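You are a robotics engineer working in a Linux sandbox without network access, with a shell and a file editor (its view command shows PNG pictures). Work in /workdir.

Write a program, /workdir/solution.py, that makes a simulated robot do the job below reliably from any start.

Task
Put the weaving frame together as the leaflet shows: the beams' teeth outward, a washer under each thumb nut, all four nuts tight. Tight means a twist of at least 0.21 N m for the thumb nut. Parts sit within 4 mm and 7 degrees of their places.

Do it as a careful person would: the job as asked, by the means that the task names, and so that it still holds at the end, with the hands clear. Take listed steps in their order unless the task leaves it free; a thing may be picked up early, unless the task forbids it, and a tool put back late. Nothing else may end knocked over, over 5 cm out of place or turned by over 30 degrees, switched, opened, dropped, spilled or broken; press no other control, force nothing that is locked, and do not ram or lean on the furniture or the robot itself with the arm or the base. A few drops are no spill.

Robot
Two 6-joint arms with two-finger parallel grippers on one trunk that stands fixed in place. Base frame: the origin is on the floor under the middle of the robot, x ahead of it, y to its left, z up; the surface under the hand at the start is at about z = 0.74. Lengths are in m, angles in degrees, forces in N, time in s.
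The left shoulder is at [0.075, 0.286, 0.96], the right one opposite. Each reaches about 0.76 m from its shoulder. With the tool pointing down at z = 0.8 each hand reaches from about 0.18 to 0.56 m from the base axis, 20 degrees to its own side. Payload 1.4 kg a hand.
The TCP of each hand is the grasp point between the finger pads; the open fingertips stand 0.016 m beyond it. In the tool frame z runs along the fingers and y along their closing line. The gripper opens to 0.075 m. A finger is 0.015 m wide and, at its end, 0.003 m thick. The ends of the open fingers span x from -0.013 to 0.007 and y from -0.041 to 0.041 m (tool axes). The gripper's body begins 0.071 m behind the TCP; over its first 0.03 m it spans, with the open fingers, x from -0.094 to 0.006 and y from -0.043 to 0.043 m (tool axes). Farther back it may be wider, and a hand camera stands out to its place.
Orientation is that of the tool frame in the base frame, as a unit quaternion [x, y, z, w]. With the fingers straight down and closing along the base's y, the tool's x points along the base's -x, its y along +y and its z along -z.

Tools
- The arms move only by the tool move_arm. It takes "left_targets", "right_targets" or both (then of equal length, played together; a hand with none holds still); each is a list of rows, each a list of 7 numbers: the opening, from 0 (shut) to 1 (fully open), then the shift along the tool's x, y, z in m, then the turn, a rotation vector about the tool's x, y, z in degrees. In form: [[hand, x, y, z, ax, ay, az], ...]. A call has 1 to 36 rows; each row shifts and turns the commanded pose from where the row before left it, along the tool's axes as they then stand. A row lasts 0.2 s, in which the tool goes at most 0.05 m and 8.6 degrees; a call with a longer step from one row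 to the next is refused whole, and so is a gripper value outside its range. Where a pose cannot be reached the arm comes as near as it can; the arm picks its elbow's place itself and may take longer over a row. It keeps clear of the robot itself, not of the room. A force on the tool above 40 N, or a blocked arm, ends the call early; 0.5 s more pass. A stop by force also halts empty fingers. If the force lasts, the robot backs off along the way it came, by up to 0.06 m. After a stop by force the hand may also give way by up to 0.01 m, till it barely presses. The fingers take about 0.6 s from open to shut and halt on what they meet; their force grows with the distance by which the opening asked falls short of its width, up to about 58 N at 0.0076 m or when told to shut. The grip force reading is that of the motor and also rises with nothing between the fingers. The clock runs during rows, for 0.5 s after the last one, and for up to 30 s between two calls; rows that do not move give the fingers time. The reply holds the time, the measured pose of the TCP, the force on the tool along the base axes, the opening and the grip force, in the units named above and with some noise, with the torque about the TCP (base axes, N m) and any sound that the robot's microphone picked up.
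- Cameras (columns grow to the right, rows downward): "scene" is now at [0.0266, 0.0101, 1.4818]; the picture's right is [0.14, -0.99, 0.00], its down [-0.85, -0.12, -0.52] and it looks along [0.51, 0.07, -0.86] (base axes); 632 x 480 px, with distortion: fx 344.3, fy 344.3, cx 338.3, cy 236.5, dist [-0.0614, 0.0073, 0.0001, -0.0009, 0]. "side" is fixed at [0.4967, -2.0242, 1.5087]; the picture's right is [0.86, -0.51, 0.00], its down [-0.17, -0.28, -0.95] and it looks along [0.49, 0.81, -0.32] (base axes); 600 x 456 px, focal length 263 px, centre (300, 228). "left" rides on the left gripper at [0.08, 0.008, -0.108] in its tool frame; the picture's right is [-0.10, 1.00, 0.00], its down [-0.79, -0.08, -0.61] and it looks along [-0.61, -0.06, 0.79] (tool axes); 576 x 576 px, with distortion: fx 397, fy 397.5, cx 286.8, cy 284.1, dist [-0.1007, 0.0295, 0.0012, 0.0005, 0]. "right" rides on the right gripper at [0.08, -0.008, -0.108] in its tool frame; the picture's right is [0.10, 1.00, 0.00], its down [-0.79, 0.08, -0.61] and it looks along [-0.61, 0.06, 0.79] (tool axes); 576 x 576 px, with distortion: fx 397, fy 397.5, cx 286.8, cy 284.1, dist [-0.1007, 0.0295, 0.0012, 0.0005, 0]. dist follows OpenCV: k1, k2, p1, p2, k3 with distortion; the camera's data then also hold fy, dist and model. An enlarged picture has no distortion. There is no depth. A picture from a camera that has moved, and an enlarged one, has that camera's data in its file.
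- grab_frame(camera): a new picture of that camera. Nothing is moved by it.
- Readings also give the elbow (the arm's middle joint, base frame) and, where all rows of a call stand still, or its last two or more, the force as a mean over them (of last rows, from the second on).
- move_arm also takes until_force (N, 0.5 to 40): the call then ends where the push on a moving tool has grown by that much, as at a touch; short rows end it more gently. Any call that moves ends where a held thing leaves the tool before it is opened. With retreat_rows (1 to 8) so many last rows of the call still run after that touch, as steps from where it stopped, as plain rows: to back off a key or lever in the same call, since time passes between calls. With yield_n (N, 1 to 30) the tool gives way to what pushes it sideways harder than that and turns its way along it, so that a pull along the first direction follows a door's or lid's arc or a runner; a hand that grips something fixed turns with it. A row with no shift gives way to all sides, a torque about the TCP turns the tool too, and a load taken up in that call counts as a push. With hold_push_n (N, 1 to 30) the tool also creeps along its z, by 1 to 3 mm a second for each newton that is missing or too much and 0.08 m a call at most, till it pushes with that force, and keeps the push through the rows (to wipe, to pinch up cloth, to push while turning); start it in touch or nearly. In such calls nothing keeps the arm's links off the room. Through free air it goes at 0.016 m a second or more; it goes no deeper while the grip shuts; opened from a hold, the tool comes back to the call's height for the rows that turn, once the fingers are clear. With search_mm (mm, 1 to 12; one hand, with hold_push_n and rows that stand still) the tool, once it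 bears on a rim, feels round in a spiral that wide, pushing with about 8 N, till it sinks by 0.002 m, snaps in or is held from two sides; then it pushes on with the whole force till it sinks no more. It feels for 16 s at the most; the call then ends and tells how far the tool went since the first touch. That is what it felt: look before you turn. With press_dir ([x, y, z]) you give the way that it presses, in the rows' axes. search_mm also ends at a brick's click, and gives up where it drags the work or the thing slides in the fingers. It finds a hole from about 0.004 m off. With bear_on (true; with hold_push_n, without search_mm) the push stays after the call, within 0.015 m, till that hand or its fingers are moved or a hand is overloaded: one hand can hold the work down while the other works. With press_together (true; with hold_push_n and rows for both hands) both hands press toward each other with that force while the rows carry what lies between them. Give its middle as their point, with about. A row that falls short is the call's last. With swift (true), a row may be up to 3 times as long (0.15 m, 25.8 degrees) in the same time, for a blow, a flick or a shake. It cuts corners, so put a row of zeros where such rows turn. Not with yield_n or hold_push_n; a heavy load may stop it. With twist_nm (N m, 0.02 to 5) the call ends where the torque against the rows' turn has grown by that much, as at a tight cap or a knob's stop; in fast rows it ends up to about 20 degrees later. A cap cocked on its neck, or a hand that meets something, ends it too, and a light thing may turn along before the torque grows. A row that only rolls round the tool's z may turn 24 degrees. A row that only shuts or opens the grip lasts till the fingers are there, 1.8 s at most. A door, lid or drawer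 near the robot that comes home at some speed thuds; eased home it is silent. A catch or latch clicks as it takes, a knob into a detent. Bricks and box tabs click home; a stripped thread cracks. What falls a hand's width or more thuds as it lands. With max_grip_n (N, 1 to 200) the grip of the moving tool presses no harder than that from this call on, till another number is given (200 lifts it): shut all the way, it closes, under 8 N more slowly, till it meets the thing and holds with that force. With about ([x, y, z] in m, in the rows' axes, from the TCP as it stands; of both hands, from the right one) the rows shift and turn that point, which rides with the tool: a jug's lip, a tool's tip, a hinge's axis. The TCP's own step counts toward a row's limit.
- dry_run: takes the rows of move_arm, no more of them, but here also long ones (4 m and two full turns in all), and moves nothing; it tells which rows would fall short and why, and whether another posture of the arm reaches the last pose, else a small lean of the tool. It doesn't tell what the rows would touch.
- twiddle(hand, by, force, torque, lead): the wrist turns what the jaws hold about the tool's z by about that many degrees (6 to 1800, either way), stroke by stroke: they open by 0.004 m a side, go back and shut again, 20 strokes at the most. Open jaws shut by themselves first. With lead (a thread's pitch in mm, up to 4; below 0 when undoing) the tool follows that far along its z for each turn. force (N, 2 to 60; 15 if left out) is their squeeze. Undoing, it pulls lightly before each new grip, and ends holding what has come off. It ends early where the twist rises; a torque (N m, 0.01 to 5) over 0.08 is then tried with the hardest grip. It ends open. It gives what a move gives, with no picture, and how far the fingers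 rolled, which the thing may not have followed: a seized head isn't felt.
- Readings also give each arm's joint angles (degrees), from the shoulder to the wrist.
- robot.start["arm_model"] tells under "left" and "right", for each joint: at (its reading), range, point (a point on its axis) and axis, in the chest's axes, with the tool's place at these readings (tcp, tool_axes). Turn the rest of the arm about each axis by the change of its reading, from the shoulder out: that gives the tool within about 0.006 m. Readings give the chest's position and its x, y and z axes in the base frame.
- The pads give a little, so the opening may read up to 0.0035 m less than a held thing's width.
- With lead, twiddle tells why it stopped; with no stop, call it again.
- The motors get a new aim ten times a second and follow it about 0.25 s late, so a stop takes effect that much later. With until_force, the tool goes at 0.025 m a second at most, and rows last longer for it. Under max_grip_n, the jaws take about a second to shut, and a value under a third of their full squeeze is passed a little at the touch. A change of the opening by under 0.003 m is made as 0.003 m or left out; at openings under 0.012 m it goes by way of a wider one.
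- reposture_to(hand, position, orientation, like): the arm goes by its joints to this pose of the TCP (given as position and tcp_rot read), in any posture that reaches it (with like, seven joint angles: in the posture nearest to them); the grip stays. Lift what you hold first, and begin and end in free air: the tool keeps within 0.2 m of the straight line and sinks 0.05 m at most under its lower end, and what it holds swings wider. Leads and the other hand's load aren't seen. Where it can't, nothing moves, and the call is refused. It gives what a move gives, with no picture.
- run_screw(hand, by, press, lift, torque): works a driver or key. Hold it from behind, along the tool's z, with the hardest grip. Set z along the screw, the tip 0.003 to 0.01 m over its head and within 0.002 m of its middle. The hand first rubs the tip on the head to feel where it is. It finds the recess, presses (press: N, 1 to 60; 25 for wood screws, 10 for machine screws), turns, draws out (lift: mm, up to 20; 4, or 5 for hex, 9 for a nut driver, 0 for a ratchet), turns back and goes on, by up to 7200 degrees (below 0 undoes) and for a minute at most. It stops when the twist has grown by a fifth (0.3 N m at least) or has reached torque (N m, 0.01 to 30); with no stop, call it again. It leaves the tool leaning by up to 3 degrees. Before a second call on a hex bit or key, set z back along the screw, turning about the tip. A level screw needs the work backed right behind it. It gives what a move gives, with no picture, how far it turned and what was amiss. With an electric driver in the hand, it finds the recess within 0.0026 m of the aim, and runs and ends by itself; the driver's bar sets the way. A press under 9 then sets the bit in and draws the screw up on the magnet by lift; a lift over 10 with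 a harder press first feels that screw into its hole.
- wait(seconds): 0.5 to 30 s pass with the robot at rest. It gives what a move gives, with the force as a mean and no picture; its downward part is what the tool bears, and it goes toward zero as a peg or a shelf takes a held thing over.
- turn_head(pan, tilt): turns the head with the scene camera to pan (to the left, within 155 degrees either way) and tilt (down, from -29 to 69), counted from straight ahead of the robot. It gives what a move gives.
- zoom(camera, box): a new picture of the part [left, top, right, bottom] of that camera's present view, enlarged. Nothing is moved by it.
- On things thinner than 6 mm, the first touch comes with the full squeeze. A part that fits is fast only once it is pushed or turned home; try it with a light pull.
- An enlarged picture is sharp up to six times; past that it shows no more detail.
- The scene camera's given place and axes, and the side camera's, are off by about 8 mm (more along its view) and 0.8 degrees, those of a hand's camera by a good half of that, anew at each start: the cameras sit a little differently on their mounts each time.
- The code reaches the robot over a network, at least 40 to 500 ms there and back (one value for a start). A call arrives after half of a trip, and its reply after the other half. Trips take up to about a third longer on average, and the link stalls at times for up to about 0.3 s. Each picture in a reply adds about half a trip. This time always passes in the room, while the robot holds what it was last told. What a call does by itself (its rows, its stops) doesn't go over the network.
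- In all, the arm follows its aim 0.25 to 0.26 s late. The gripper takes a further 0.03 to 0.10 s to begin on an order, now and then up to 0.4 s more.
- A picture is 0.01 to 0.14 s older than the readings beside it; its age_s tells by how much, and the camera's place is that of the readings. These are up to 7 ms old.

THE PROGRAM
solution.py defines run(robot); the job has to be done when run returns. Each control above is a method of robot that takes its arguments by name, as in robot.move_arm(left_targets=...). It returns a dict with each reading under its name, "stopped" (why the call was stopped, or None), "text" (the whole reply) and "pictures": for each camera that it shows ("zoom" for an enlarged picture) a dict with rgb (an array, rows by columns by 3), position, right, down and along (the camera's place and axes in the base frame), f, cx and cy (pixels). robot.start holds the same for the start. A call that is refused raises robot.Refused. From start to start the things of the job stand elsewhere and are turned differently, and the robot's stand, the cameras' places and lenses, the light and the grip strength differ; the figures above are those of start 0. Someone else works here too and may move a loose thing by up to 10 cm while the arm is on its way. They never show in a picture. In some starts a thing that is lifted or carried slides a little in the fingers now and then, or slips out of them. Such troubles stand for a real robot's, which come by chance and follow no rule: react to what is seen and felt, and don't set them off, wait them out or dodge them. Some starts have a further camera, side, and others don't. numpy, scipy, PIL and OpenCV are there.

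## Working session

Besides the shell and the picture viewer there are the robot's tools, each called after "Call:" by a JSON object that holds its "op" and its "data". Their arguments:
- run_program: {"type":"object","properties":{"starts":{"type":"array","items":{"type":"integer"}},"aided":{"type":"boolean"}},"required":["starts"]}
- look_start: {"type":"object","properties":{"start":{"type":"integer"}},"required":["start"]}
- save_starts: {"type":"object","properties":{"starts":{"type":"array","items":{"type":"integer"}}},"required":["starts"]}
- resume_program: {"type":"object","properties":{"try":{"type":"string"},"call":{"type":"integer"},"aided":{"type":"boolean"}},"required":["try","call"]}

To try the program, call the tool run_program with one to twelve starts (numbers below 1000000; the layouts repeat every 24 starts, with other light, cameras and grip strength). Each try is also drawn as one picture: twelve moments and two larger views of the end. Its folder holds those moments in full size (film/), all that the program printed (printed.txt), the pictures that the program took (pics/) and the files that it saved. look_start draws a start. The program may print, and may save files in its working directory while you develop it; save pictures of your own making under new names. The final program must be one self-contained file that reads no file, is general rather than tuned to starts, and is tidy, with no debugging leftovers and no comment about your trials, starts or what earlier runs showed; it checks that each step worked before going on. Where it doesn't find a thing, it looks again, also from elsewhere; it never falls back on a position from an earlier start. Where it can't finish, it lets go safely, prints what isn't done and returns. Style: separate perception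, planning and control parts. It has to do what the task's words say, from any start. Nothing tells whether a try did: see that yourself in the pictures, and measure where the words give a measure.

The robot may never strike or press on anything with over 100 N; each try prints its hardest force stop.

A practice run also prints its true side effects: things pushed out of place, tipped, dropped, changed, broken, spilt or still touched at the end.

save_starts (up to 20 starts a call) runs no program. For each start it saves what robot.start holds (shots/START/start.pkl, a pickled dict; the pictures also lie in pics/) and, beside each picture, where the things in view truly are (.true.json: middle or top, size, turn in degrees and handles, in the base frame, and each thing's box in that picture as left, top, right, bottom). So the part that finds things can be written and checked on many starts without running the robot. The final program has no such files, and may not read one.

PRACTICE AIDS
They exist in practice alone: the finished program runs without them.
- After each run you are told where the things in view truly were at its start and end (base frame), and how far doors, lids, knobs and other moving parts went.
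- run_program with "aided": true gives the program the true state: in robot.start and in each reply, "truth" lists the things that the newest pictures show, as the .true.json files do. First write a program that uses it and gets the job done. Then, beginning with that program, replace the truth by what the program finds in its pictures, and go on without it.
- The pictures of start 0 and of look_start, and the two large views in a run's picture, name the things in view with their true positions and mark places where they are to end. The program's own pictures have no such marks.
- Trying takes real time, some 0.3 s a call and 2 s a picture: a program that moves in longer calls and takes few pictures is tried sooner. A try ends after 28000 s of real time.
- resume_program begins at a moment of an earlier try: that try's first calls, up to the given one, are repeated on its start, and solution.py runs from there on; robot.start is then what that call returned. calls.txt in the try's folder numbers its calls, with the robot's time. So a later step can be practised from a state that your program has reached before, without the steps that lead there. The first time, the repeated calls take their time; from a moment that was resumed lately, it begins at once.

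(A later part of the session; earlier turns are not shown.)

View /workdir/pics/leaf.png

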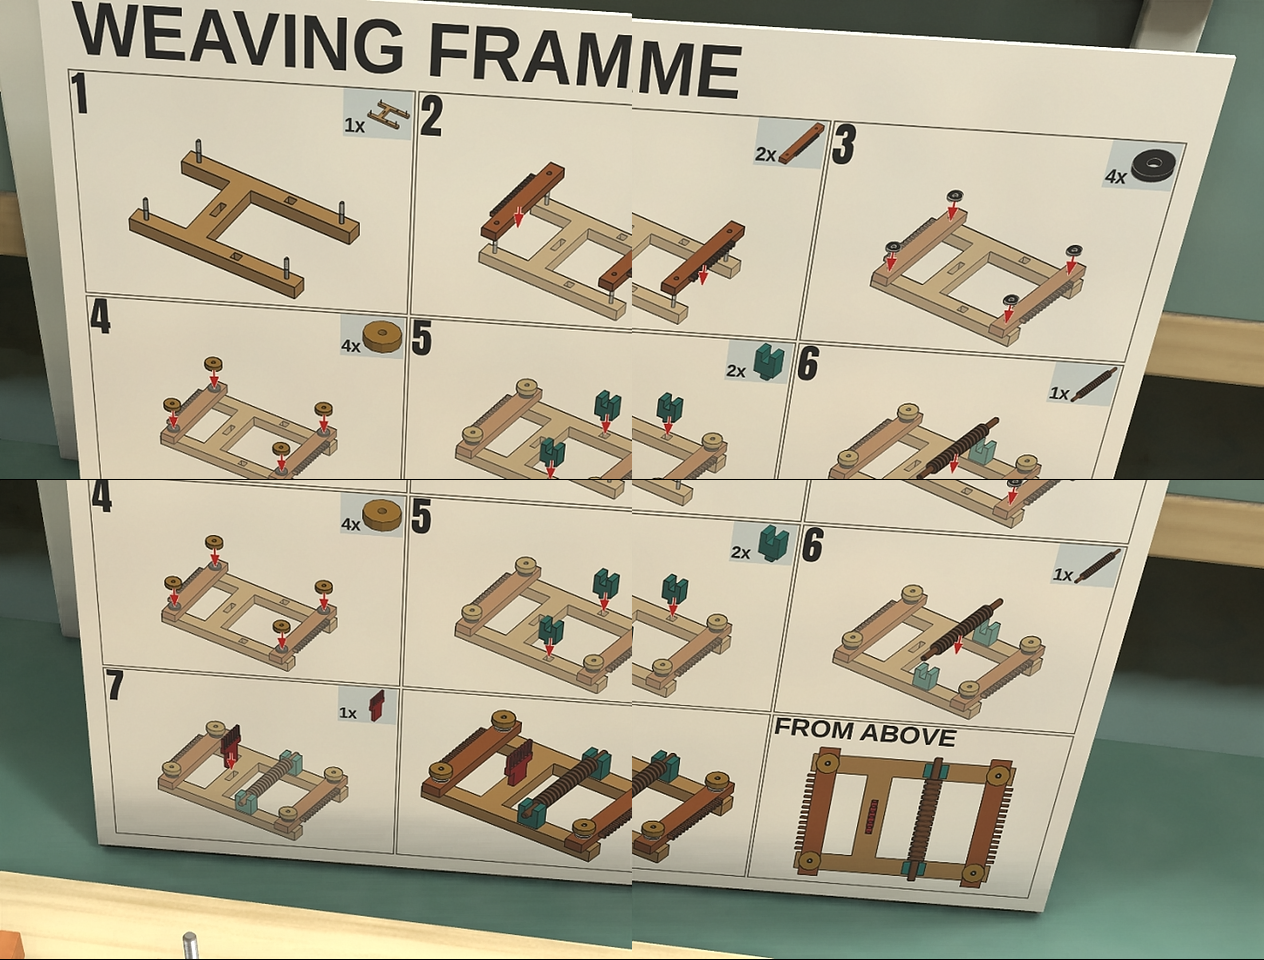

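View /workdir/pics/parts.png

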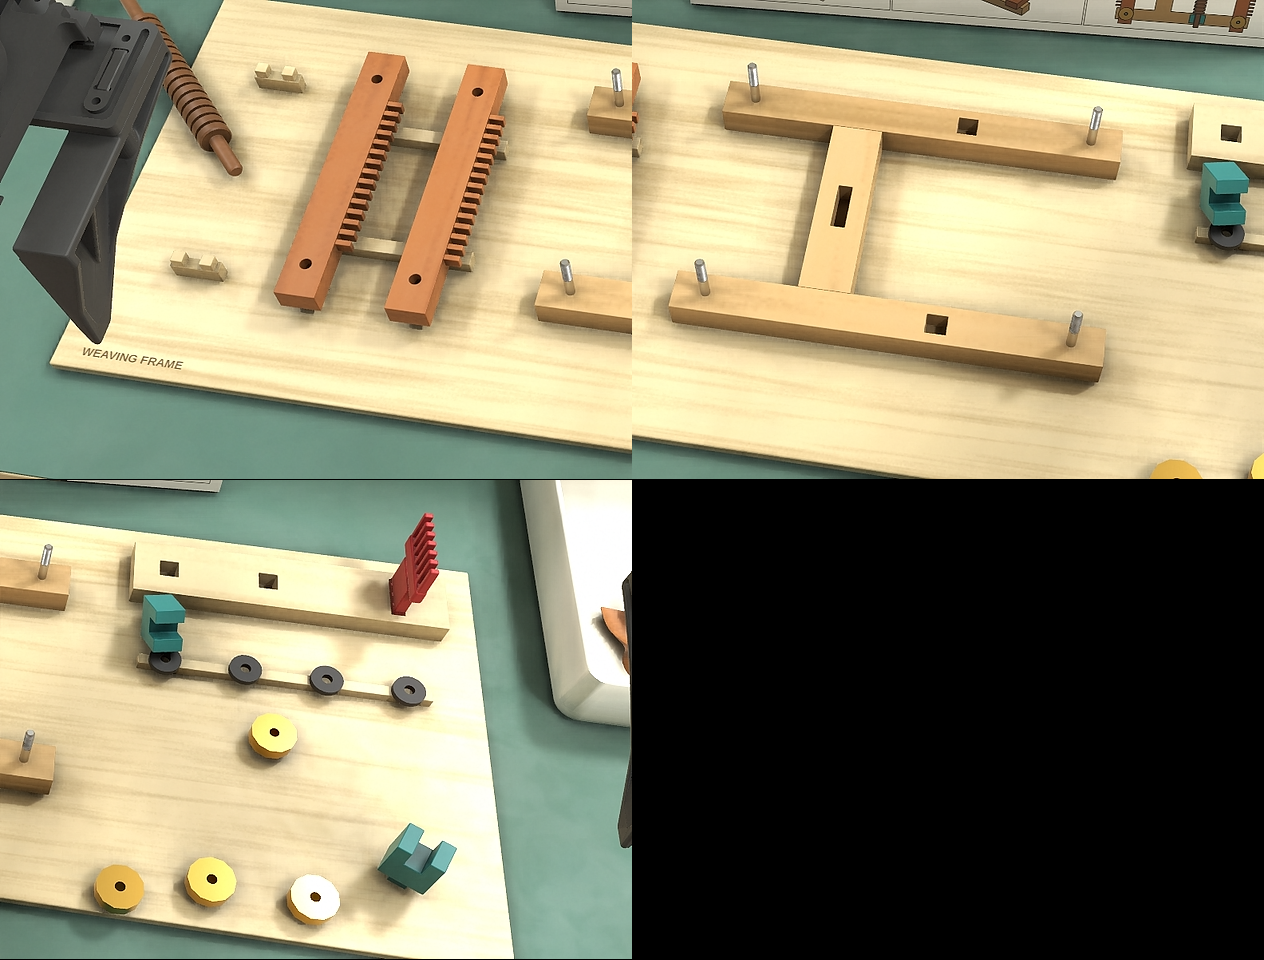

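```bash
cd /workdir; cat shots/1/pics/000_scene.true.json | head -c 1500; echo; python3 - <<'EOF'
import json,glob,pickle
for s in range(12):
    seen={}
    for f in glob.glob(f'shots/{s}/pics/*.true.json'):
        d=json.load(open(f))
        if isinstance(d,dict): d=d.get('things',d)
        for t in d:
            seen[(t['name'],tuple(t.get('centre',t.get('middle'))))]=t
    st=pickle.load(open(f'shots/{s}/start.pkl','rb'))
    print('==',s,list(st['pictures']),st['left_position'],st['right_position'],st['head pan, tilt'],st['chest position'], st['pictures']['scene']['position'],st['pictures']['scene']['f'],st['pictures']['left']['f'])
    for k in sorted(seen):
        t=seen[k]; print('  ',t['name'],t['centre'],t['size'],t['yaw'],t.get('tilt'))
EOF
```

```text
{"time_s": 0.0, "things": [{"name": "toothed warp beam", "centre": [0.51, 0.37, 0.767], "size": [0.036, 0.196, 0.016], "yaw": -90.0, "tilt": 0, "foot_top_z": [0.759, 0.775], "box": [244, 167, 287, 231]}, {"name": "heddle block", "centre": [0.649, -0.269, 0.753], "size": [0.03, 0.02, 0.046], "yaw": 146.0, "tilt": 97, "foot_top_z": [0.74, 0.765], "box": [520, 220, 542, 240]}, {"name": "toothed warp beam", "centre": [0.51, 0.44, 0.767], "size": [0.036, 0.196, 0.016], "yaw": -90.0, "tilt": 0, "foot_top_z": [0.759, 0.775], "box": [218, 161, 264, 223]}, {"name": "heddle block", "centre": [0.392, -0.155, 0.772], "size": [0.03, 0.02, 0.046], "yaw": -151.0, "tilt": 0, "foot_top_z": [0.749, 0.795], "box": [462, 292, 481, 313]}, {"name": "grooved heddle bar", "centre": [0.472, 0.586, 0.76], "size": [0.022, 0.19, 0.022], "yaw": 82.0, "tilt": 11, "foot_top_z": [0.747, 0.773], "box": [163, 178, 204, 215]}, {"name": "weaving comb", "centre": [0.62, -0.19, 0.789], "size": [0.008, 0.052, 0.074], "yaw": -90.0, "tilt": 0, "foot_top_z":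 [0.752, 0.826], "box": [495, 203, 510, 232]}, {"name": "thick washer", "centre": [0.545, -0.03, 0.759], "size": [0.022, 0.022, 0.004], "yaw": -90.0, "tilt": 0, "foot_top_z": [0.757, 0.761], "box": [422, 229, 432, 237]}, {"name": "thick washer", "centre": [0.545, -0.085, 0.759], "size": [0.022, 0.022, 0.004], "yaw": -90.0, "tilt": 0, "foot_top_z": [0.757, 0.761], "box": [444, 236, 454, 244]}, {"name": "thick washer", "centre": [0.545, -0.14, 0.759], "size": [0.022
== 0 ['scene', 'right', 'left', 'side'] [0.2637, 0.0689, 1.0129] [0.3402, -0.2002, 0.9705] [7.9, 59.0] [0.0001, -0.0, 0.96] [0.0266 0.0101 1.4818] 344.3 397.0
   frame base [0.52, 0.07, 0.776] [0.26, 0.176, 0.054] -90.0 0
   grooved heddle bar [0.574, 0.486, 0.76] [0.022, 0.19, 0.022] 134.0 11
   heddle block [0.408, -0.283, 0.772] [0.03, 0.02, 0.046] -116.0 0
   heddle block [0.571, -0.125, 0.768] [0.03, 0.02, 0.046] 12.0 55
   thick washer [0.544, -0.13, 0.759] [0.022, 0.022, 0.004] -89.0 0
   thick washer [0.545, -0.295, 0.759] [0.022, 0.022, 0.004] -90.0 0
   thick washer [0.545, -0.24, 0.759] [0.022, 0.022, 0.004] -90.0 0
   thick washer [0.545, -0.185, 0.759] [0.022, 0.022, 0.004] -90.0 0
   thumb nut [0.368, -0.107, 0.756] [0.03, 0.03, 0.014] -162.0 0
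   thumb nut [0.38, -0.226, 0.756] [0.03, 0.03, 0.014] -12.0 0
   thumb nut [0.382, -0.163, 0.756] [0.03, 0.03, 0.014] -147.0 0
   thumb nut [0.495, -0.203, 0.756] [0.03, 0.03, 0.014] -163.0 0
   toothed warp beam [0.51, 0.27, 0.767] [0.036, 0.196, 0.016] -90.0 0
   toothed warp beam [0.51, 0.34, 0.767] [0.036, 0.196, 0.016] -90.0 0
   weaving comb [0.62, -0.29, 0.789] [0.008, 0.052, 0.074] -90.0 0
   weaving frame board [0.51, 0.07, 0.754] [0.84, 0.31, 0.028] -90.0 0
== 1 ['scene', 'right', 'left', 'side'] [0.2973, 0.1519, 1.0] [0.2589, -0.466, 0.9984] [19.8, 57.3] [0.0001, 0.0001, 0.9601] [0.0249 0.0255 1.484 ] 363.3 397.0
   frame base [0.52, 0.17, 0.776] [0.26, 0.176, 0.054] -90.0 0
   grooved heddle bar [0.472, 0.586, 0.76] [0.022, 0.19, 0.022] 82.0 11
   heddle block [0.392, -0.155, 0.772] [0.03, 0.02, 0.046] -151.0 0
   heddle block [0.649, -0.269, 0.753] [0.03, 0.02, 0.046] 146.0 97
   thick washer [0.545, -0.195, 0.759] [0.022, 0.022, 0.004] -90.0 0
   thick washer [0.545, -0.14, 0.759] [0.022, 0.022, 0.004] -90.0 0
   thick washer [0.545, -0.085, 0.759] [0.022, 0.022, 0.004] -90.0 0
   thick washer [0.545, -0.03, 0.759] [0.022, 0.022, 0.004] -90.0 0
   thumb nut [0.375, -0.235, 0.756] [0.03, 0.03, 0.014] 74.0 0
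   thumb nut [0.436, -0.028, 0.756] [0.03, 0.03, 0.014] 9.0 0
   thumb nut [0.484, -0.214, 0.756] [0.03, 0.03, 0.014] -50.0 0
   thumb nut [0.489, -0.088, 0.756] [0.03, 0.03, 0.014] -177.0 0
   toothed warp beam [0.51, 0.37, 0.767] [0.036, 0.196, 0.016] -90.0 0
   toothed warp beam [0.51, 0.44, 0.767] [0.036, 0.196, 0.016] -90.0 0
   weaving comb [0.62, -0.19, 0.789] [0.008, 0.052, 0.074] -90.0 0
   weaving frame board [0.51, 0.17, 0.754] [0.84, 0.31, 0.028] -90.0 0
== 2 ['scene', 'right', 'left', 'side'] [0.2736, 0.016, 0.9704] [0.3098, -0.3485, 1.0325] [6.3, 68.8] [-0.0001, -0.0002, 0.96] [0.0133 0.0066 1.4704] 290.0 397.0
   frame base [0.42, 0.02, 0.776] [0.26, 0.176, 0.054] -90.0 0
   grooved heddle bar [0.384, 0.42, 0.76] [0.022, 0.19, 0.022] -95.0 0
   heddle block [0.428, -0.384, 0.772] [0.03, 0.02, 0.046] -87.0 0
   heddle block [0.509, -0.391, 0.772] [0.03, 0.02, 0.046] -5.0 0
   thick washer [0.445, -0.345, 0.759] [0.022, 0.022, 0.004] -90.0 0
   thick washer [0.445, -0.29, 0.759] [0.022, 0.022, 0.004] -90.0 0
   thick washer [0.445, -0.235, 0.759] [0.022, 0.022, 0.004] -90.0 0
   thick washer [0.445, -0.18, 0.759] [0.022, 0.022, 0.004] -90.0 0
   thumb nut [0.284, -0.29, 0.756] [0.03, 0.03, 0.014] -98.0 0
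   thumb nut [0.303, -0.368, 0.756] [0.03, 0.03, 0.014] 2.0 0
   thumb nut [0.375, -0.189, 0.756] [0.03, 0.03, 0.014] -169.0 0
   thumb nut [0.406, -0.142, 0.756] [0.03, 0.03, 0.014] 0.0 0
   toothed warp beam [0.41, 0.22, 0.767] [0.036, 0.196, 0.016] -90.0 0
   toothed warp beam [0.41, 0.29, 0.767] [0.036, 0.196, 0.016] -90.0 0
   weaving comb [0.52, -0.34, 0.789] [0.008, 0.052, 0.074] -90.0 0
   weaving frame board [0.41, 0.02, 0.754] [0.84, 0.31, 0.028] -90.0 0
== 3 ['scene', 'right', 'left', 'side'] [0.3179, 0.1014, 0.9711] [0.242, -0.4823, 0.9701] [7.1, 58.2] [0.0001, 0.0002, 0.9602] [0.0276 0.0091 1.4827] 358.0 397.0
   frame base [0.52, 0.12, 0.776] [0.26, 0.176, 0.054] -90.0 0
   grooved heddle bar [0.453, 0.516, 0.76] [0.022, 0.19, 0.022] -163.0 11
   heddle block [0.538, -0.288, 0.772] [0.03, 0.02, 0.046] -70.0 0
   heddle block [0.571, -0.324, 0.75] [0.03, 0.02, 0.046] 126.0 90
   thick washer [0.545, -0.245, 0.759] [0.022, 0.022, 0.004] -90.0 0
   thick washer [0.545, -0.19, 0.759] [0.022, 0.022, 0.004] -90.0 0
   thick washer [0.545, -0.135, 0.759] [0.022, 0.022, 0.004] -90.0 0
   thick washer [0.545, -0.08, 0.759] [0.022, 0.022, 0.004] -90.0 0
   thumb nut [0.393, -0.059, 0.756] [0.03, 0.03, 0.014] -111.0 0
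   thumb nut [0.402, -0.177, 0.756] [0.03, 0.03, 0.014] 66.0 0
   thumb nut [0.456, -0.044, 0.756] [0.03, 0.03, 0.014] -88.0 0
   thumb nut [0.479, -0.226, 0.756] [0.03, 0.03, 0.014] 79.0 0
   toothed warp beam [0.51, 0.32, 0.767] [0.036, 0.196, 0.016] -90.0 0
   toothed warp beam [0.51, 0.39, 0.767] [0.036, 0.196, 0.016] -90.0 0
   weaving comb [0.62, -0.24, 0.789] [0.008, 0.052, 0.074] -90.0 0
   weaving frame board [0.51, 0.12, 0.754] [0.84, 0.31, 0.028] -90.0 0
== 4 ['scene', 'right', 'left', 'side'] [0.2648, 0.0698, 1.0138] [0.2834, -0.1766, 1.0183] [12.1, 61.3] [-0.0, -0.0, 0.96] [0.0226 0.0147 1.4788] 373.1 397.0
   frame base [0.47, 0.07, 0.776] [0.26, 0.176, 0.054] -90.0 0
   grooved heddle bar [0.376, 0.465, 0.76] [0.022, 0.19, 0.022] 69.0 4
   heddle block [0.523, -0.102, 0.761] [0.03, 0.02, 0.046] 89.0 76
   heddle block [0.61, -0.219, 0.772] [0.03, 0.02, 0.046] 101.0 0
   thick washer [0.495, -0.295, 0.759] [0.022, 0.022, 0.004] -90.0 0
   thick washer [0.495, -0.24, 0.759] [0.022, 0.022, 0.004] -90.0 0
   thick washer [0.495, -0.185, 0.759] [0.022, 0.022, 0.004] -90.0 0
   thick washer [0.495, -0.13, 0.759] [0.022, 0.022, 0.004] -90.0 0
   thumb nut [0.321, -0.124, 0.756] [0.03, 0.03, 0.014] 162.0 0
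   thumb nut [0.331, -0.2, 0.756] [0.03, 0.03, 0.014] 114.0 0
   thumb nut [0.342, -0.307, 0.756] [0.03, 0.03, 0.014] -74.0 0
   thumb nut [0.511, -0.34, 0.756] [0.03, 0.03, 0.014] -56.0 0
   toothed warp beam [0.46, 0.27, 0.767] [0.036, 0.196, 0.016] -90.0 0
   toothed warp beam [0.46, 0.34, 0.767] [0.036, 0.196, 0.016] -90.0 0
   weaving comb [0.57, -0.29, 0.789] [0.008, 0.052, 0.074] -90.0 0
   weaving frame board [0.46, 0.07, 0.754] [0.84, 0.31, 0.028] -90.0 0
== 5 ['scene', 'right', 'left', 'side'] [0.3125, 0.1207, 0.9704] [0.2588, -0.4643, 0.969] [13.8, 60.9] [-0.0, 0.0, 0.96] [0.0227 0.0168 1.4794] 368.7 397.0
   frame base [0.47, 0.17, 0.776] [0.26, 0.176, 0.054] -90.0 0
   grooved heddle bar [0.391, 0.583, 0.76] [0.022, 0.19, 0.022] -34.0 11
   heddle block [0.392, -0.208, 0.772] [0.03, 0.02, 0.046] 7.0 0
   heddle block [0.564, 0.009, 0.772] [0.03, 0.02, 0.046] 174.0 0
   thick washer [0.495, -0.195, 0.759] [0.022, 0.022, 0.004] -90.0 0
   thick washer [0.495, -0.14, 0.759] [0.022, 0.022, 0.004] -90.0 0
   thick washer [0.495, -0.085, 0.759] [0.022, 0.022, 0.004] -90.0 0
   thick washer [0.495, -0.03, 0.759] [0.022, 0.022, 0.004] -90.0 0
   thumb nut [0.333, 0.009, 0.756] [0.03, 0.03, 0.014] 157.0 0
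   thumb nut [0.346, -0.119, 0.756] [0.03, 0.03, 0.014] -160.0 0
   thumb nut [0.367, -0.05, 0.756] [0.03, 0.03, 0.014] -13.0 0
   thumb nut [0.448, -0.149, 0.756] [0.03, 0.03, 0.014] -169.0 0
   toothed warp beam [0.46, 0.37, 0.767] [0.036, 0.196, 0.016] -90.0 0
   toothed warp beam [0.46, 0.44, 0.767] [0.036, 0.196, 0.016] -90.0 0
   weaving comb [0.57, -0.19, 0.789] [0.008, 0.052, 0.074] -90.0 0
   weaving frame board [0.46, 0.17, 0.754] [0.84, 0.31, 0.028] -90.0 0
== 6 ['scene', 'right', 'left', 'side'] [0.314, 0.1119, 0.9707] [0.2452, -0.4788, 0.9707] [13.3, 65.3] [0.0001, -0.0, 0.9601] [0.0169 0.0149 1.4741] 335.4 397.0
   frame base [0.52, 0.12, 0.776] [0.26, 0.176, 0.054] -90.0 0
   grooved heddle bar [0.515, 0.528, 0.76] [0.022, 0.19, 0.022] 91.0 0
   heddle block [0.481, -0.115, 0.772] [0.03, 0.02, 0.046] 70.0 0
   heddle block [0.62, -0.15, 0.776] [0.03, 0.02, 0.046] -90.0 0
   thick washer [0.545, -0.245, 0.759] [0.022, 0.022, 0.004] -90.0 0
   thick washer [0.545, -0.19, 0.759] [0.022, 0.022, 0.004] -90.0 0
   thick washer [0.545, -0.135, 0.759] [0.022, 0.022, 0.004] -90.0 0
   thick washer [0.545, -0.08, 0.759] [0.022, 0.022, 0.004] -90.0 0
   thumb nut [0.374, -0.253, 0.756] [0.03, 0.03, 0.014] 97.0 0
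   thumb nut [0.423, -0.045, 0.756] [0.03, 0.03, 0.014] 60.0 0
   thumb nut [0.495, -0.23, 0.756] [0.03, 0.03, 0.014] -62.0 0
   thumb nut [0.538, -0.309, 0.749] [0.03, 0.03, 0.014] -170.0 14
   toothed warp beam [0.51, 0.32, 0.767] [0.036, 0.196, 0.016] -90.0 0
   toothed warp beam [0.51, 0.39, 0.767] [0.036, 0.196, 0.016] -90.0 0
   weaving comb [0.62, -0.24, 0.789] [0.008, 0.052, 0.074] -90.0 0
   weaving frame board [0.51, 0.12, 0.754] [0.84, 0.31, 0.028] -90.0 0
== 7 ['scene', 'right', 'left', 'side'] [0.3218, 0.091, 0.9707] [0.2414, -0.4828, 0.9696] [8.3, 64.0] [0.0, -0.0001, 0.96] [0.0198 0.0096 1.4756] 356.9 397.0
   frame base [0.52, 0.12, 0.776] [0.26, 0.176, 0.054] -90.0 0
   grooved heddle bar [0.465, 0.507, 0.76] [0.022, 0.19, 0.022] 59.0 1
   heddle block [0.639, -0.025, 0.759] [0.03, 0.02, 0.046] -33.0 90
   heddle block [0.683, -0.284, 0.753] [0.03, 0.02, 0.046] 70.0 97
   thick washer [0.545, -0.245, 0.759] [0.022, 0.022, 0.004] -90.0 0
   thick washer [0.545, -0.19, 0.759] [0.022, 0.022, 0.004] -90.0 0
   thick washer [0.545, -0.135, 0.759] [0.022, 0.022, 0.004] -90.0 0
   thick washer [0.545, -0.08, 0.759] [0.022, 0.022, 0.004] -90.0 0
   thumb nut [0.372, -0.203, 0.756] [0.03, 0.03, 0.014] 115.0 0
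   thumb nut [0.395, -0.096, 0.756] [0.03, 0.03, 0.014] -38.0 0
   thumb nut [0.401, -0.266, 0.756] [0.03, 0.03, 0.014] 79.0 0
   thumb nut [0.523, -0.295, 0.756] [0.03, 0.03, 0.014] 25.0 0
   toothed warp beam [0.51, 0.32, 0.767] [0.036, 0.196, 0.016] -90.0 0
   toothed warp beam [0.51, 0.39, 0.767] [0.036, 0.196, 0.016] -90.0 0
   weaving comb [0.62, -0.24, 0.789] [0.008, 0.052, 0.074] -90.0 0
   weaving frame board [0.51, 0.12, 0.754] [0.84, 0.31, 0.028] -90.0 0
== 8 ['scene', 'right', 'left', 'side'] [0.3026, 0.142, 0.9704] [0.2619, -0.4593, 0.9695] [17.1, 63.2] [0.0001, -0.0002, 0.96] [0.0187 0.0199 1.4766] 333.9 397.0
   frame base [0.42, 0.17, 0.776] [0.26, 0.176, 0.054] -90.0 0
   grooved heddle bar [0.401, 0.55, 0.76] [0.022, 0.19, 0.022] 93.0 28
   heddle block [0.279, -0.014, 0.772] [0.03, 0.02, 0.046] 53.0 0
   heddle block [0.467, -0.123, 0.767] [0.03, 0.02, 0.046] -9.0 70
   thick washer [0.444, -0.143, 0.759] [0.022, 0.022, 0.004] -85.0 0
   thick washer [0.445, -0.195, 0.759] [0.022, 0.022, 0.004] -90.0 0
   thick washer [0.445, -0.085, 0.759] [0.022, 0.022, 0.004] -90.0 0
   thick washer [0.445, -0.03, 0.759] [0.022, 0.022, 0.004] -90.0 0
   thumb nut [0.268, -0.095, 0.756] [0.03, 0.03, 0.014] 78.0 0
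   thumb nut [0.285, -0.162, 0.756] [0.03, 0.03, 0.014] 27.0 0
   thumb nut [0.329, -0.259, 0.751] [0.03, 0.03, 0.014] -6.0 42
   thumb nut [0.402, -0.174, 0.756] [0.03, 0.03, 0.014] 91.0 0
   toothed warp beam [0.41, 0.37, 0.767] [0.036, 0.196, 0.016] -90.0 0
   toothed warp beam [0.41, 0.44, 0.767] [0.036, 0.196, 0.016] -90.0 0
   weaving comb [0.52, -0.19, 0.789] [0.008, 0.052, 0.074] -90.0 0
   weaving frame board [0.41, 0.17, 0.754] [0.84, 0.31, 0.028] -90.0 0
== 9 ['scene', 'right', 'left', 'side'] [0.2673, 0.06, 1.0044] [0.2299, -0.4963, 0.9702] [-2.1, 46.3] [-0.0002, -0.0, 0.96] [ 0.0414 -0.0033  1.4996] 333.3 397.0
   frame base [0.52, 0.07, 0.776] [0.26, 0.176, 0.054] -90.0 0
   grooved heddle bar [0.458, 0.48, 0.76] [0.022, 0.19, 0.022] 2.0 11
   heddle block [0.417, -0.254, 0.772] [0.03, 0.02, 0.046] 9.0 0
   heddle block [0.494, -0.088, 0.772] [0.03, 0.02, 0.046] 7.0 0
   thick washer [0.545, -0.295, 0.759] [0.022, 0.022, 0.004] -90.0 0
   thick washer [0.545, -0.24, 0.759] [0.022, 0.022, 0.004] -90.0 0
   thick washer [0.545, -0.185, 0.759] [0.022, 0.022, 0.004] -90.0 0
   thick washer [0.545, -0.13, 0.759] [0.022, 0.022, 0.004] -90.0 0
   thumb nut [0.382, -0.337, 0.756] [0.03, 0.03, 0.014] -156.0 0
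   thumb nut [0.401, -0.194, 0.756] [0.03, 0.03, 0.014] 34.0 0
   thumb nut [0.461, -0.146, 0.756] [0.03, 0.03, 0.014] 79.0 0
   thumb nut [0.513, -0.343, 0.756] [0.03, 0.03, 0.014] -29.0 0
   toothed warp beam [0.51, 0.27, 0.767] [0.036, 0.196, 0.016] -90.0 0
   toothed warp beam [0.51, 0.34, 0.767] [0.036, 0.196, 0.016] -90.0 0
   weaving comb [0.62, -0.29, 0.789] [0.008, 0.052, 0.074] -90.0 0
   weaving frame board [0.51, 0.07, 0.754] [0.84, 0.31, 0.028] -90.0 0
== 10 ['scene', 'right', 'left', 'side'] [0.2734, 0.0095, 0.9705] [0.2082, -0.5131, 0.9703] [-1.9, 67.0] [0.0001, 0.0, 0.9602] [ 0.0163 -0.0021  1.4723] 293.1 397.0
   frame base [0.52, 0.02, 0.776] [0.26, 0.176, 0.054] -90.0 0
   grooved heddle bar [0.587, 0.417, 0.76] [0.022, 0.19, 0.022] 74.0 91
   heddle block [0.503, -0.395, 0.772] [0.03, 0.02, 0.046] -62.0 0
   heddle block [0.58, -0.256, 0.772] [0.03, 0.02, 0.046] -85.0 0
   thick washer [0.545, -0.345, 0.759] [0.022, 0.022, 0.004] -90.0 0
   thick washer [0.545, -0.29, 0.759] [0.022, 0.022, 0.004] -90.0 0
   thick washer [0.545, -0.235, 0.759] [0.022, 0.022, 0.004] -90.0 0
   thick washer [0.545, -0.18, 0.759] [0.022, 0.022, 0.004] -90.0 0
   thumb nut [0.381, -0.242, 0.756] [0.03, 0.03, 0.014] -70.0 0
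   thumb nut [0.424, -0.38, 0.756] [0.03, 0.03, 0.014] 155.0 0
   thumb nut [0.427, -0.165, 0.756] [0.03, 0.03, 0.014] 10.0 0
   thumb nut [0.56, -0.393, 0.756] [0.03, 0.03, 0.014] -177.0 0
   toothed warp beam [0.51, 0.22, 0.767] [0.036, 0.196, 0.016] -90.0 0
   toothed warp beam [0.51, 0.29, 0.767] [0.036, 0.196, 0.016] -90.0 0
   weaving comb [0.62, -0.34, 0.789] [0.008, 0.052, 0.074] -90.0 0
   weaving frame board [0.51, 0.02, 0.754] [0.84, 0.31, 0.028] -90.0 0
== 11 ['scene', 'right', 'left', 'side'] [0.2728, 0.0238, 0.9705] [0.2017, -0.5171, 1.0013] [4.0, 60.2] [-0.0001, 0.0001, 0.9599] [0.0254 0.005  1.4802] 322.8 397.0
   frame base [0.47, 0.02, 0.776] [0.26, 0.176, 0.054] -90.0 0
   grooved heddle bar [0.479, 0.4, 0.76] [0.022, 0.19, 0.022] -64.0 0
   heddle block [0.433, -0.284, 0.772] [0.03, 0.02, 0.046] 15.0 0
   heddle block [0.57, -0.18, 0.776] [0.03, 0.02, 0.046] -90.0 0
   thick washer [0.495, -0.345, 0.759] [0.022, 0.022, 0.004] -90.0 0
   thick washer [0.495, -0.29, 0.759] [0.022, 0.022, 0.004] -90.0 0
   thick washer [0.495, -0.235, 0.759] [0.022, 0.022, 0.004] -90.0 0
   thick washer [0.495, -0.18, 0.759] [0.022, 0.022, 0.004] -90.0 0
   thumb nut [0.316, -0.217, 0.756] [0.03, 0.03, 0.014] -46.0 0
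   thumb nut [0.348, -0.317, 0.756] [0.03, 0.03, 0.014] -98.0 0
   thumb nut [0.423, -0.203, 0.756] [0.03, 0.03, 0.014] 42.0 0
   thumb nut [0.448, -0.348, 0.756] [0.03, 0.03, 0.014] -121.0 0
   toothed warp beam [0.46, 0.22, 0.767] [0.036, 0.196, 0.016] -90.0 0
   toothed warp beam [0.46, 0.29, 0.767] [0.036, 0.196, 0.016] -90.0 0
   weaving comb [0.57, -0.34, 0.789] [0.008, 0.052, 0.074] -90.0 0
   weaving frame board [0.46, 0.02, 0.754] [0.84, 0.31, 0.028] -90.0 0
```

```bash
cd /workdir; python3 -c "
from PIL import Image
import pickle
for part in range(2):
  W=Image.new('RGB',(632*3,480*2))
  for k in range(6):
    st=pickle.load(open(f'shots/{k+part*6}/start.pkl','rb'))
    W.paste(Image.fromarray(st['pictures']['scene']['rgb']),((k%3)*632,(k//3)*480))
  W.save(f'pics/scenes{part}.png')
"; python3 -c "import cv2,scipy,numpy;print(cv2.__version__,scipy.__version__,numpy.__version__)"; pip list 2>/dev/null; which gcc g++
```

```text
4.12.0 1.16.1 2.3.5which: no gcc in (/usr/local/sbin:/usr/local/bin:/usr/sbin:/usr/bin:/sbin:/bin)
which: no g++ in (/usr/local/sbin:/usr/local/bin:/usr/sbin:/usr/bin:/sbin:/bin)
```

View /workdir/pics/scenes0.png

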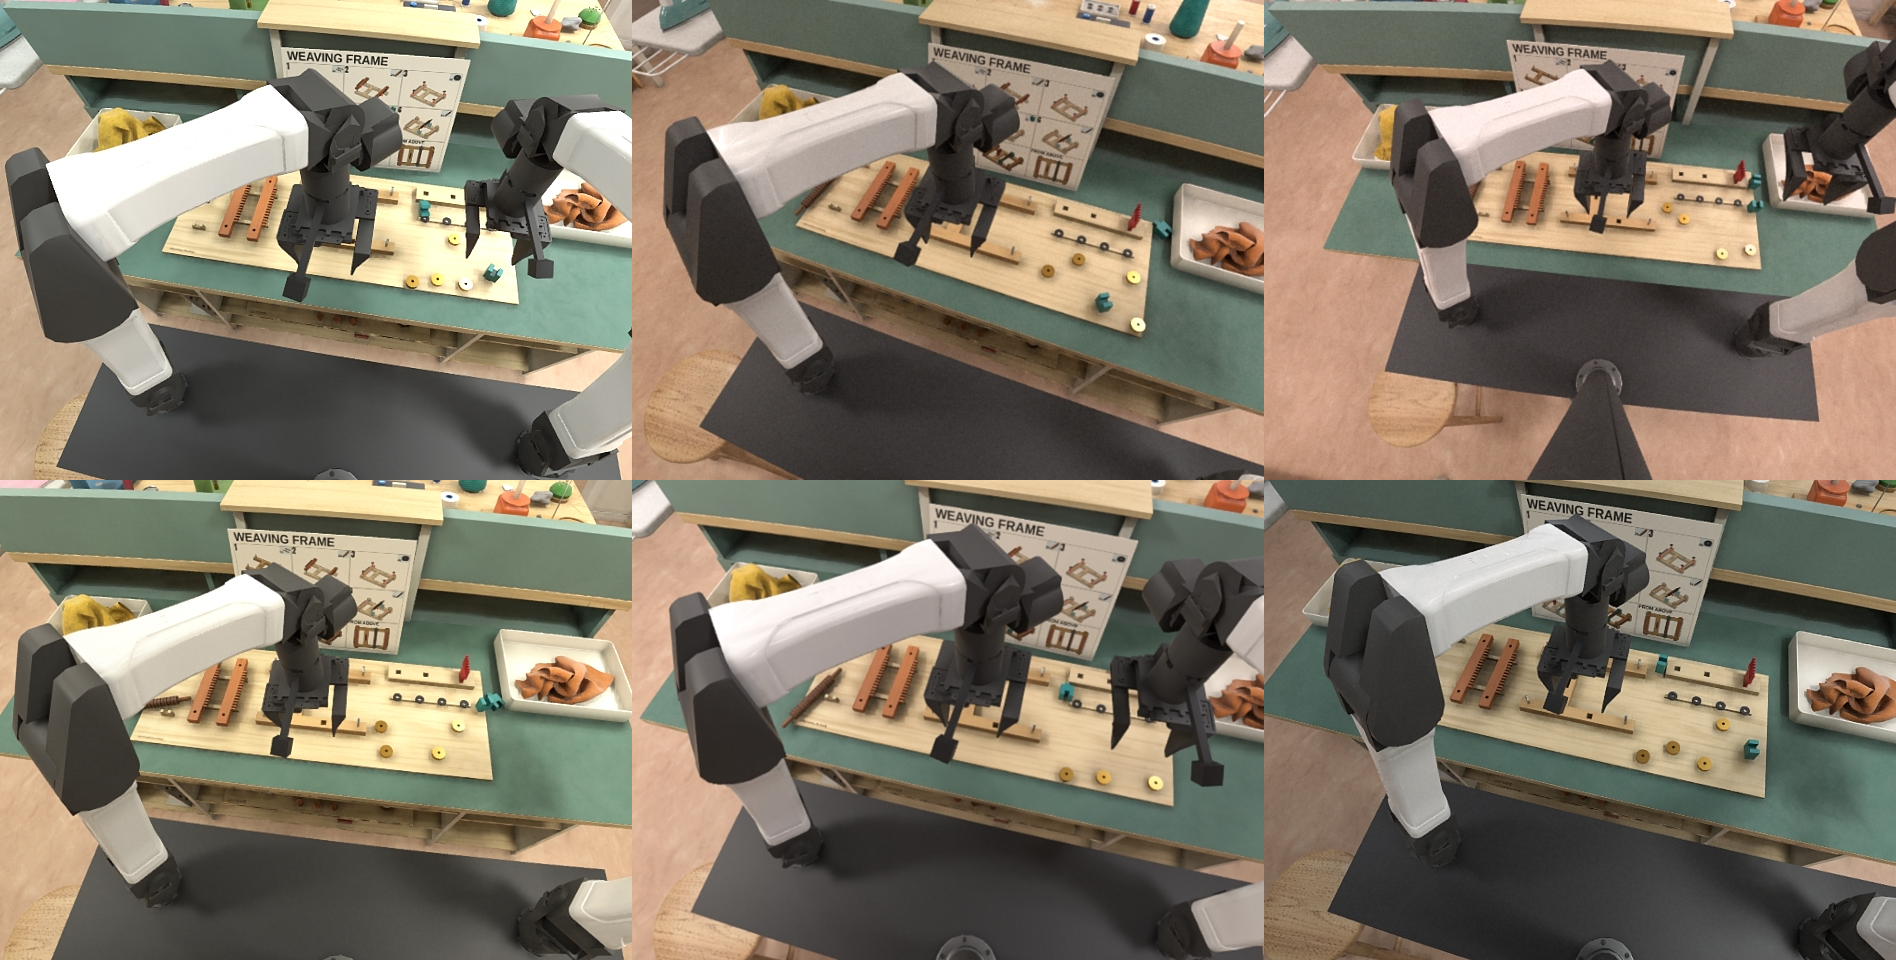

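```bash
mkdir -p /workdir/dev; cd /workdir
cat > dev/k0.py <<'EOF'
import numpy as np, pickle, json
from scipy.spatial.transform import Rotation as Rot
def rv(v): return Rot.from_rotvec(v).as_matrix()
def logR(R): return Rot.from_matrix(R).as_rotvec()
DOWN=np.diag([-1.,1,-1])
def pose(r,h): return np.array(r[h+'_position']), Rot.from_quat(r[h+'_tcp_rot']).as_matrix()
def rows_between(p0,R0,p1,R1,g,step=0.04,ang=7.5,n=None):
    w=logR(R0.T@R1)
    n=n or int(max(1,np.ceil(np.linalg.norm(p1-p0)/step),np.ceil(np.degrees(np.linalg.norm(w))/ang)))
    rows=[];R=R0
    for i in range(n):
        rows.append([g,*map(float,R.T@(p1-p0)/n),*map(float,np.degrees(w)/n)])
        R=R@rv(w/n)
    return rows
class Dev:
    def __init__(s,robot):
        s.robot=robot; s.r=robot.start; s.cmd={h:pose(s.r,h) for h in('left','right')}; s.g={'left':1,'right':1}; s.log=[]
    def go(s,h,p,R=None,g=None,still=0,**kw):
        p0,R0=s.cmd[h]; R=R0 if R is None else R; p=np.array(p,float)
        if g is not None: s.g[h]=g
        rows=rows_between(p0,R0,p,R,s.g[h],**{k:kw.pop(k) for k in('step','ang','n') if k in kw})+[[s.g[h],0,0,0,0,0,0]]*still
        for i in range(0,len(rows),36):
            s.r=s.robot.move_arm(**{h+'_targets':rows[i:i+36]},**kw)
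        s.cmd[h]=(p,R)
        if s.r['stopped']: print('STOP',s.r['stopped'])
        return s.r
    def err(s,h):
        p,R=pose(s.r,h); return np.round((p-s.cmd[h][0])*1000,1), np.round(np.degrees(logR(R@s.cmd[h][1].T)),1)
    def shot(s,cam,tag='',box=None):
        r=s.robot.grab_frame(camera=cam) if box is None else s.robot.zoom(camera=cam,box=box)
        s.log.append(dict(tag=tag,cam=cam,reply=r,last=s.r)); return r
    def save(s): pickle.dump(s.log,open('log.pkl','wb'))
def tool(yaw=0,tilt=0,tdir=0):
    """fingers leaning by tilt toward azimuth tdir, yawed by yaw"""
    a=np.radians(tdir); ax=np.array([np.sin(a),-np.cos(a),0])
    return rv(ax*np.radians(tilt))@rv([0,0,np.radians(yaw)])@DOWN
EOF
cat > solution.py <<'EOF'
import sys,os,time; sys.path.insert(0,'/workdir/dev')
from k0 import *
def run(robot):
    print(os.getcwd(), os.cpu_count())
    d=Dev(robot)
    d.go('left',[0.28,0.35,1.0],DOWN)
    d.go('right',[0.40,-0.2,0.86],DOWN); print('arrive',d.err('right'),d.r['right_contact_force'])
    d.r=robot.wait(seconds=2); print('wait',d.err('right'),d.r['right_contact_force'])
    for ax in range(3):
        for sgn in (1,-1):
            for i in range(7):
                p=d.cmd['right'][0].copy(); p[ax]+=0.001*sgn
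                d.go('right',p); print(ax,sgn,d.r['right_position'],*d.err('right'),d.r['right_contact_force'],d.r['time_s'])
    r=d.shot('right','a'); print(r.keys(), r['text'])
    for y,x,t in [(-0.2,0.5,15),(-0.1,0.55,25),(-0.25,0.6,30)]:
        d.go('right',[x,y,0.86],tool(0,t,np.degrees(np.arctan2(y+0.3,x-0.06)))); print('arrive',d.err('right'),d.r['right_contact_force'],d.r['right_joint angles'])
        d.shot('right','b')
    d.go('right',[0.3,-0.35,0.95],DOWN)
    for x,y,t,yaw in [(0.45,0.3,10,0),(0.5,0.3,20,0),(0.45,0.2,10,-60),(0.45,0.4,10,60),(0.45,0.12,20,-20),(0.54,0.12,30,-20),(0.52,0.46,25,20)]:
        d.go('left',[x,y,0.85],tool(yaw,t,np.degrees(np.arctan2(y-0.3,x-0.06)))); print('arrive',d.err('left'),d.r['left_contact_force'],d.r['left_joint angles'])
        d.shot('left','c')
    d.save()
EOF
```

```text
(no output)
```

Call:
{"op": "run_program", "data": {"starts": [0], "aided": true}}

```text
start 0: the program ran to its end; ended at 63 s after 67 calls; force stops 0; side effects: none; picture: runs/003_start0/film.png
truly, at the start (base frame, m): toothed warp beam middle [0.51, 0.27, 0.767], turned -90.0 degrees; heddle block middle [0.571, -0.125, 0.768], turned 12.0 degrees; toothed warp beam middle [0.51, 0.34, 0.767], turned -90.0 degrees; heddle block middle [0.408, -0.283, 0.772], turned -116.0 degrees; grooved heddle bar middle [0.574, 0.486, 0.76], turned 134.0 degrees; weaving comb middle [0.62, -0.29, 0.789], turned -90.0 degrees; thick washer middle [0.544, -0.13, 0.759], turned -89.0 degrees; thick washer middle [0.545, -0.185, 0.759], turned -90.0 degrees; thick washer middle [0.545, -0.24, 0.759], turned -90.0 degrees; thick washer middle [0.545, -0.295, 0.759], turned -90.0 degrees; thumb nut middle [0.382, -0.163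, 0.756], turned -147.0 degrees; thumb nut middle [0.368, -0.107, 0.756], turned -162.0 degrees; thumb nut middle [0.495, -0.203, 0.756], turned -163.0 degrees; thumb nut middle [0.38, -0.226, 0.756], turned -12.0 degrees; frame base middle [0.52, 0.07, 0.776], turned -90.0 degrees; weaving frame board middle [0.51, 0.07, 0.754], turned -90.0 degrees
truly, at the end (base frame, m): toothed warp beam middle [0.51, 0.27, 0.767], turned -90.0 degrees; heddle block middle [0.571, -0.125, 0.768], turned 12.0 degrees; toothed warp beam middle [0.51, 0.34, 0.767], turned -90.0 degrees; heddle block middle [0.408, -0.283, 0.772], turned -116.0 degrees; grooved heddle bar middle [0.574, 0.486, 0.76], turned 134.0 degrees; weaving comb middle [0.62, -0.29, 0.789], turned -90.0 degrees; thick washer middle [0.544, -0.13, 0.759], turned -89.0 degrees; thick washer middle [0.545, -0.185, 0.759], turned -90.0 degrees; thick washer middle [0.545, -0.24, 0.759], turned -90.0 degrees; thick washer middle [0.545, -0.295, 0.759], turned -90.0 degrees; thumb nut middle [0.382, -0.163, 0.756], turned -147.0 degrees; thumb nut middle [0.368, -0.107, 0.756], turned -162.0 degrees; thumb nut middle [0.495, -0.203, 0.756], turned -163.0 degrees; thumb nut middle [0.38, -0.226, 0.756], turned -12.0 degrees; yellow t-shirt middle [0.674, 0.734, 0.779], its own corners (two of the hem, then the upper outer ends) [[0.615, 0.727, 0.746], [0.656, 0.733, 0.745], [0.712, 0.635, 0.745], [0.628, 0.81, 0.745]], the middle of its top edge [0.767, 0.727, 0.745], 20% lying open; shirt basket middle [0.67, 0.732, 0.765], turned -90.0 degrees
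0.3, -0.2] 28.7
2 1 [0.4001, -0.2007, 0.8609] [ 0.1 -0.7 -0.1] [-0.2  0.   0. ] [-1.1, -1.3, -0.4] 29.5
2 1 [0.4002, -0.2007, 0.8609] [ 0.2 -0.7 -1.1] [-0.2  0.  -0.1] [-0.2, 0.2, -0.5] 30.3
2 1 [0.3999, -0.2003, 0.8617] [-0.1 -0.3 -1.3] [-0.2  0.   0. ] [0.6, 0.6, -0.4] 31.1
2 1 [0.4002, -0.2003, 0.8626] [ 0.2 -0.3 -1.4] [-0.2  0.   0. ] [0.4, 0.9, 0.0] 31.9
2 1 [0.4002, -0.2003, 0.8626] [ 0.2 -0.3 -2.4] [-0.2  0.   0. ] [0.1, 0.7, -0.8] 32.7
2 1 [0.3997, -0.2002, 0.8635] [-0.3 -0.2 -2.5] [-0.2  0.   0. ] [0.1, 0.0, -0.9] 33.5
2 1 [0.4008, -0.2, 0.8661] [ 0.8  0.  -0.9] [-0.2  0.   0. ] [-0.4, -1.3, -0.7] 34.3
2 -1 [0.3996, -0.1999, 0.8654] [-0.4  0.1 -0.6] [-0.2  0.1  0.1] [1.6, 0.9, -0.5] 35.0
2 -1 [0.3993, -0.1999, 0.8649] [-0.7  0.1 -0.1] [-0.2  0.1  0.1] [1.9, 0.8, -0.1] 35.8
2 -1 [0.3996, -0.1995, 0.8646] [-0.4  0.5  0.6] [-0.2  0.1  0.1] [-2.6, 0.1, -0.4] 36.6
2 -1 [0.3997, -0.1997, 0.8636] [-0.3  0.3  0.6] [-0.2  0.   0.1] [-0.3, -0.5, 1.2] 37.4
2 -1 [0.3996, -0.1996, 0.8624] [-0.4  0.4  0.4] [-0.2  0.   0.1] [-0.2, 0.8, 0.4] 38.2
2 -1 [0.3999, -0.1999, 0.8607] [-0.1  0.1 -0.3] [-0.2  0.   0. ] [2.4, 1.2, 0.0] 39.0
2 -1 [0.3995, -0.2008, 0.8595] [-0.5 -0.8 -0.5] [-0.2  0.1  0. ] [1.9, -0.2, 0.5] 39.9
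dict_keys(['stopped', 'text', 'taken', 'truth', 'pictures']) taken
arrive (array([-0.8,  1.6,  1. ]), array([-0.2,  0.2, -0.4])) [-4.0, -0.6, 0.5] [11.8, 38.9, 0.0, 78.8, 47.4, 90.0, 12.2]
arrive (array([-0.9,  0.4,  0. ]), array([-0.2,  0.1,  0.1])) [-4.2, -2.2, -0.4] [20.4, 47.9, 0.0, 65.4, 41.8, 89.3, 20.5]
arrive (array([-1.2, -1.4,  0.8]), array([0.1, 0.1, 0.1])) [1.5, 0.4, 0.0] [4.6, 46.7, 0.0, 68.6, 34.8, 89.6, 4.7]
arrive (array([ 2.9, -2. ,  1.9]), array([ 0. , -0.1, -0.1])) [-4.4, 0.5, -0.6] [0.3, 31.5, 0.0, 92.9, 45.4, 90.0, 0.1]
arrive (array([ 1.2, -1.5,  2.5]), array([0.1, 0.1, 0. ])) [-1.2, 0.9, 1.4] [0.2, 33.1, 0.0, 91.0, 36.0, 90.1, 0.2]
arrive (array([-0.1, -1.4,  0.9]), array([-0.2, -0.2,  0.1])) [-3.9, 0.2, 0.6] [19.0, 31.4, 0.0, 93.8, 44.6, 90.7, -40.9]
arrive (array([-0.5, -0.3,  0.8]), array([ 0.2, -0.2, -0. ])) [-2.8, -1.2, -0.1] [-18.8, 31.2, 0.0, 94.2, 44.5, 89.3, 41.3]
arrive (array([-0.9,  2.1, -1.8]), array([-0.1,  0.1,  0.2])) [-2.1, 1.2, -0.2] [24.0, 30.7, 0.0, 95.8, 33.6, 89.6, 4.3]
arrive (array([-3.2,  1.7,  0.6]), array([-0.2,  0.1,  0.1])) [1.1, 0.2, 1.2] [20.4, 39.7, 0.0, 83.1, 27.2, 89.9, 0.7]
arrive (array([-1.2,  1.3,  1.8]), array([ 0.3, -0.1, -0.1])) [-3.4, -0.5, 0.9] [-19.4, 38.5, 0.0, 83.5, 32.9, 90.1, 0.5]
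```

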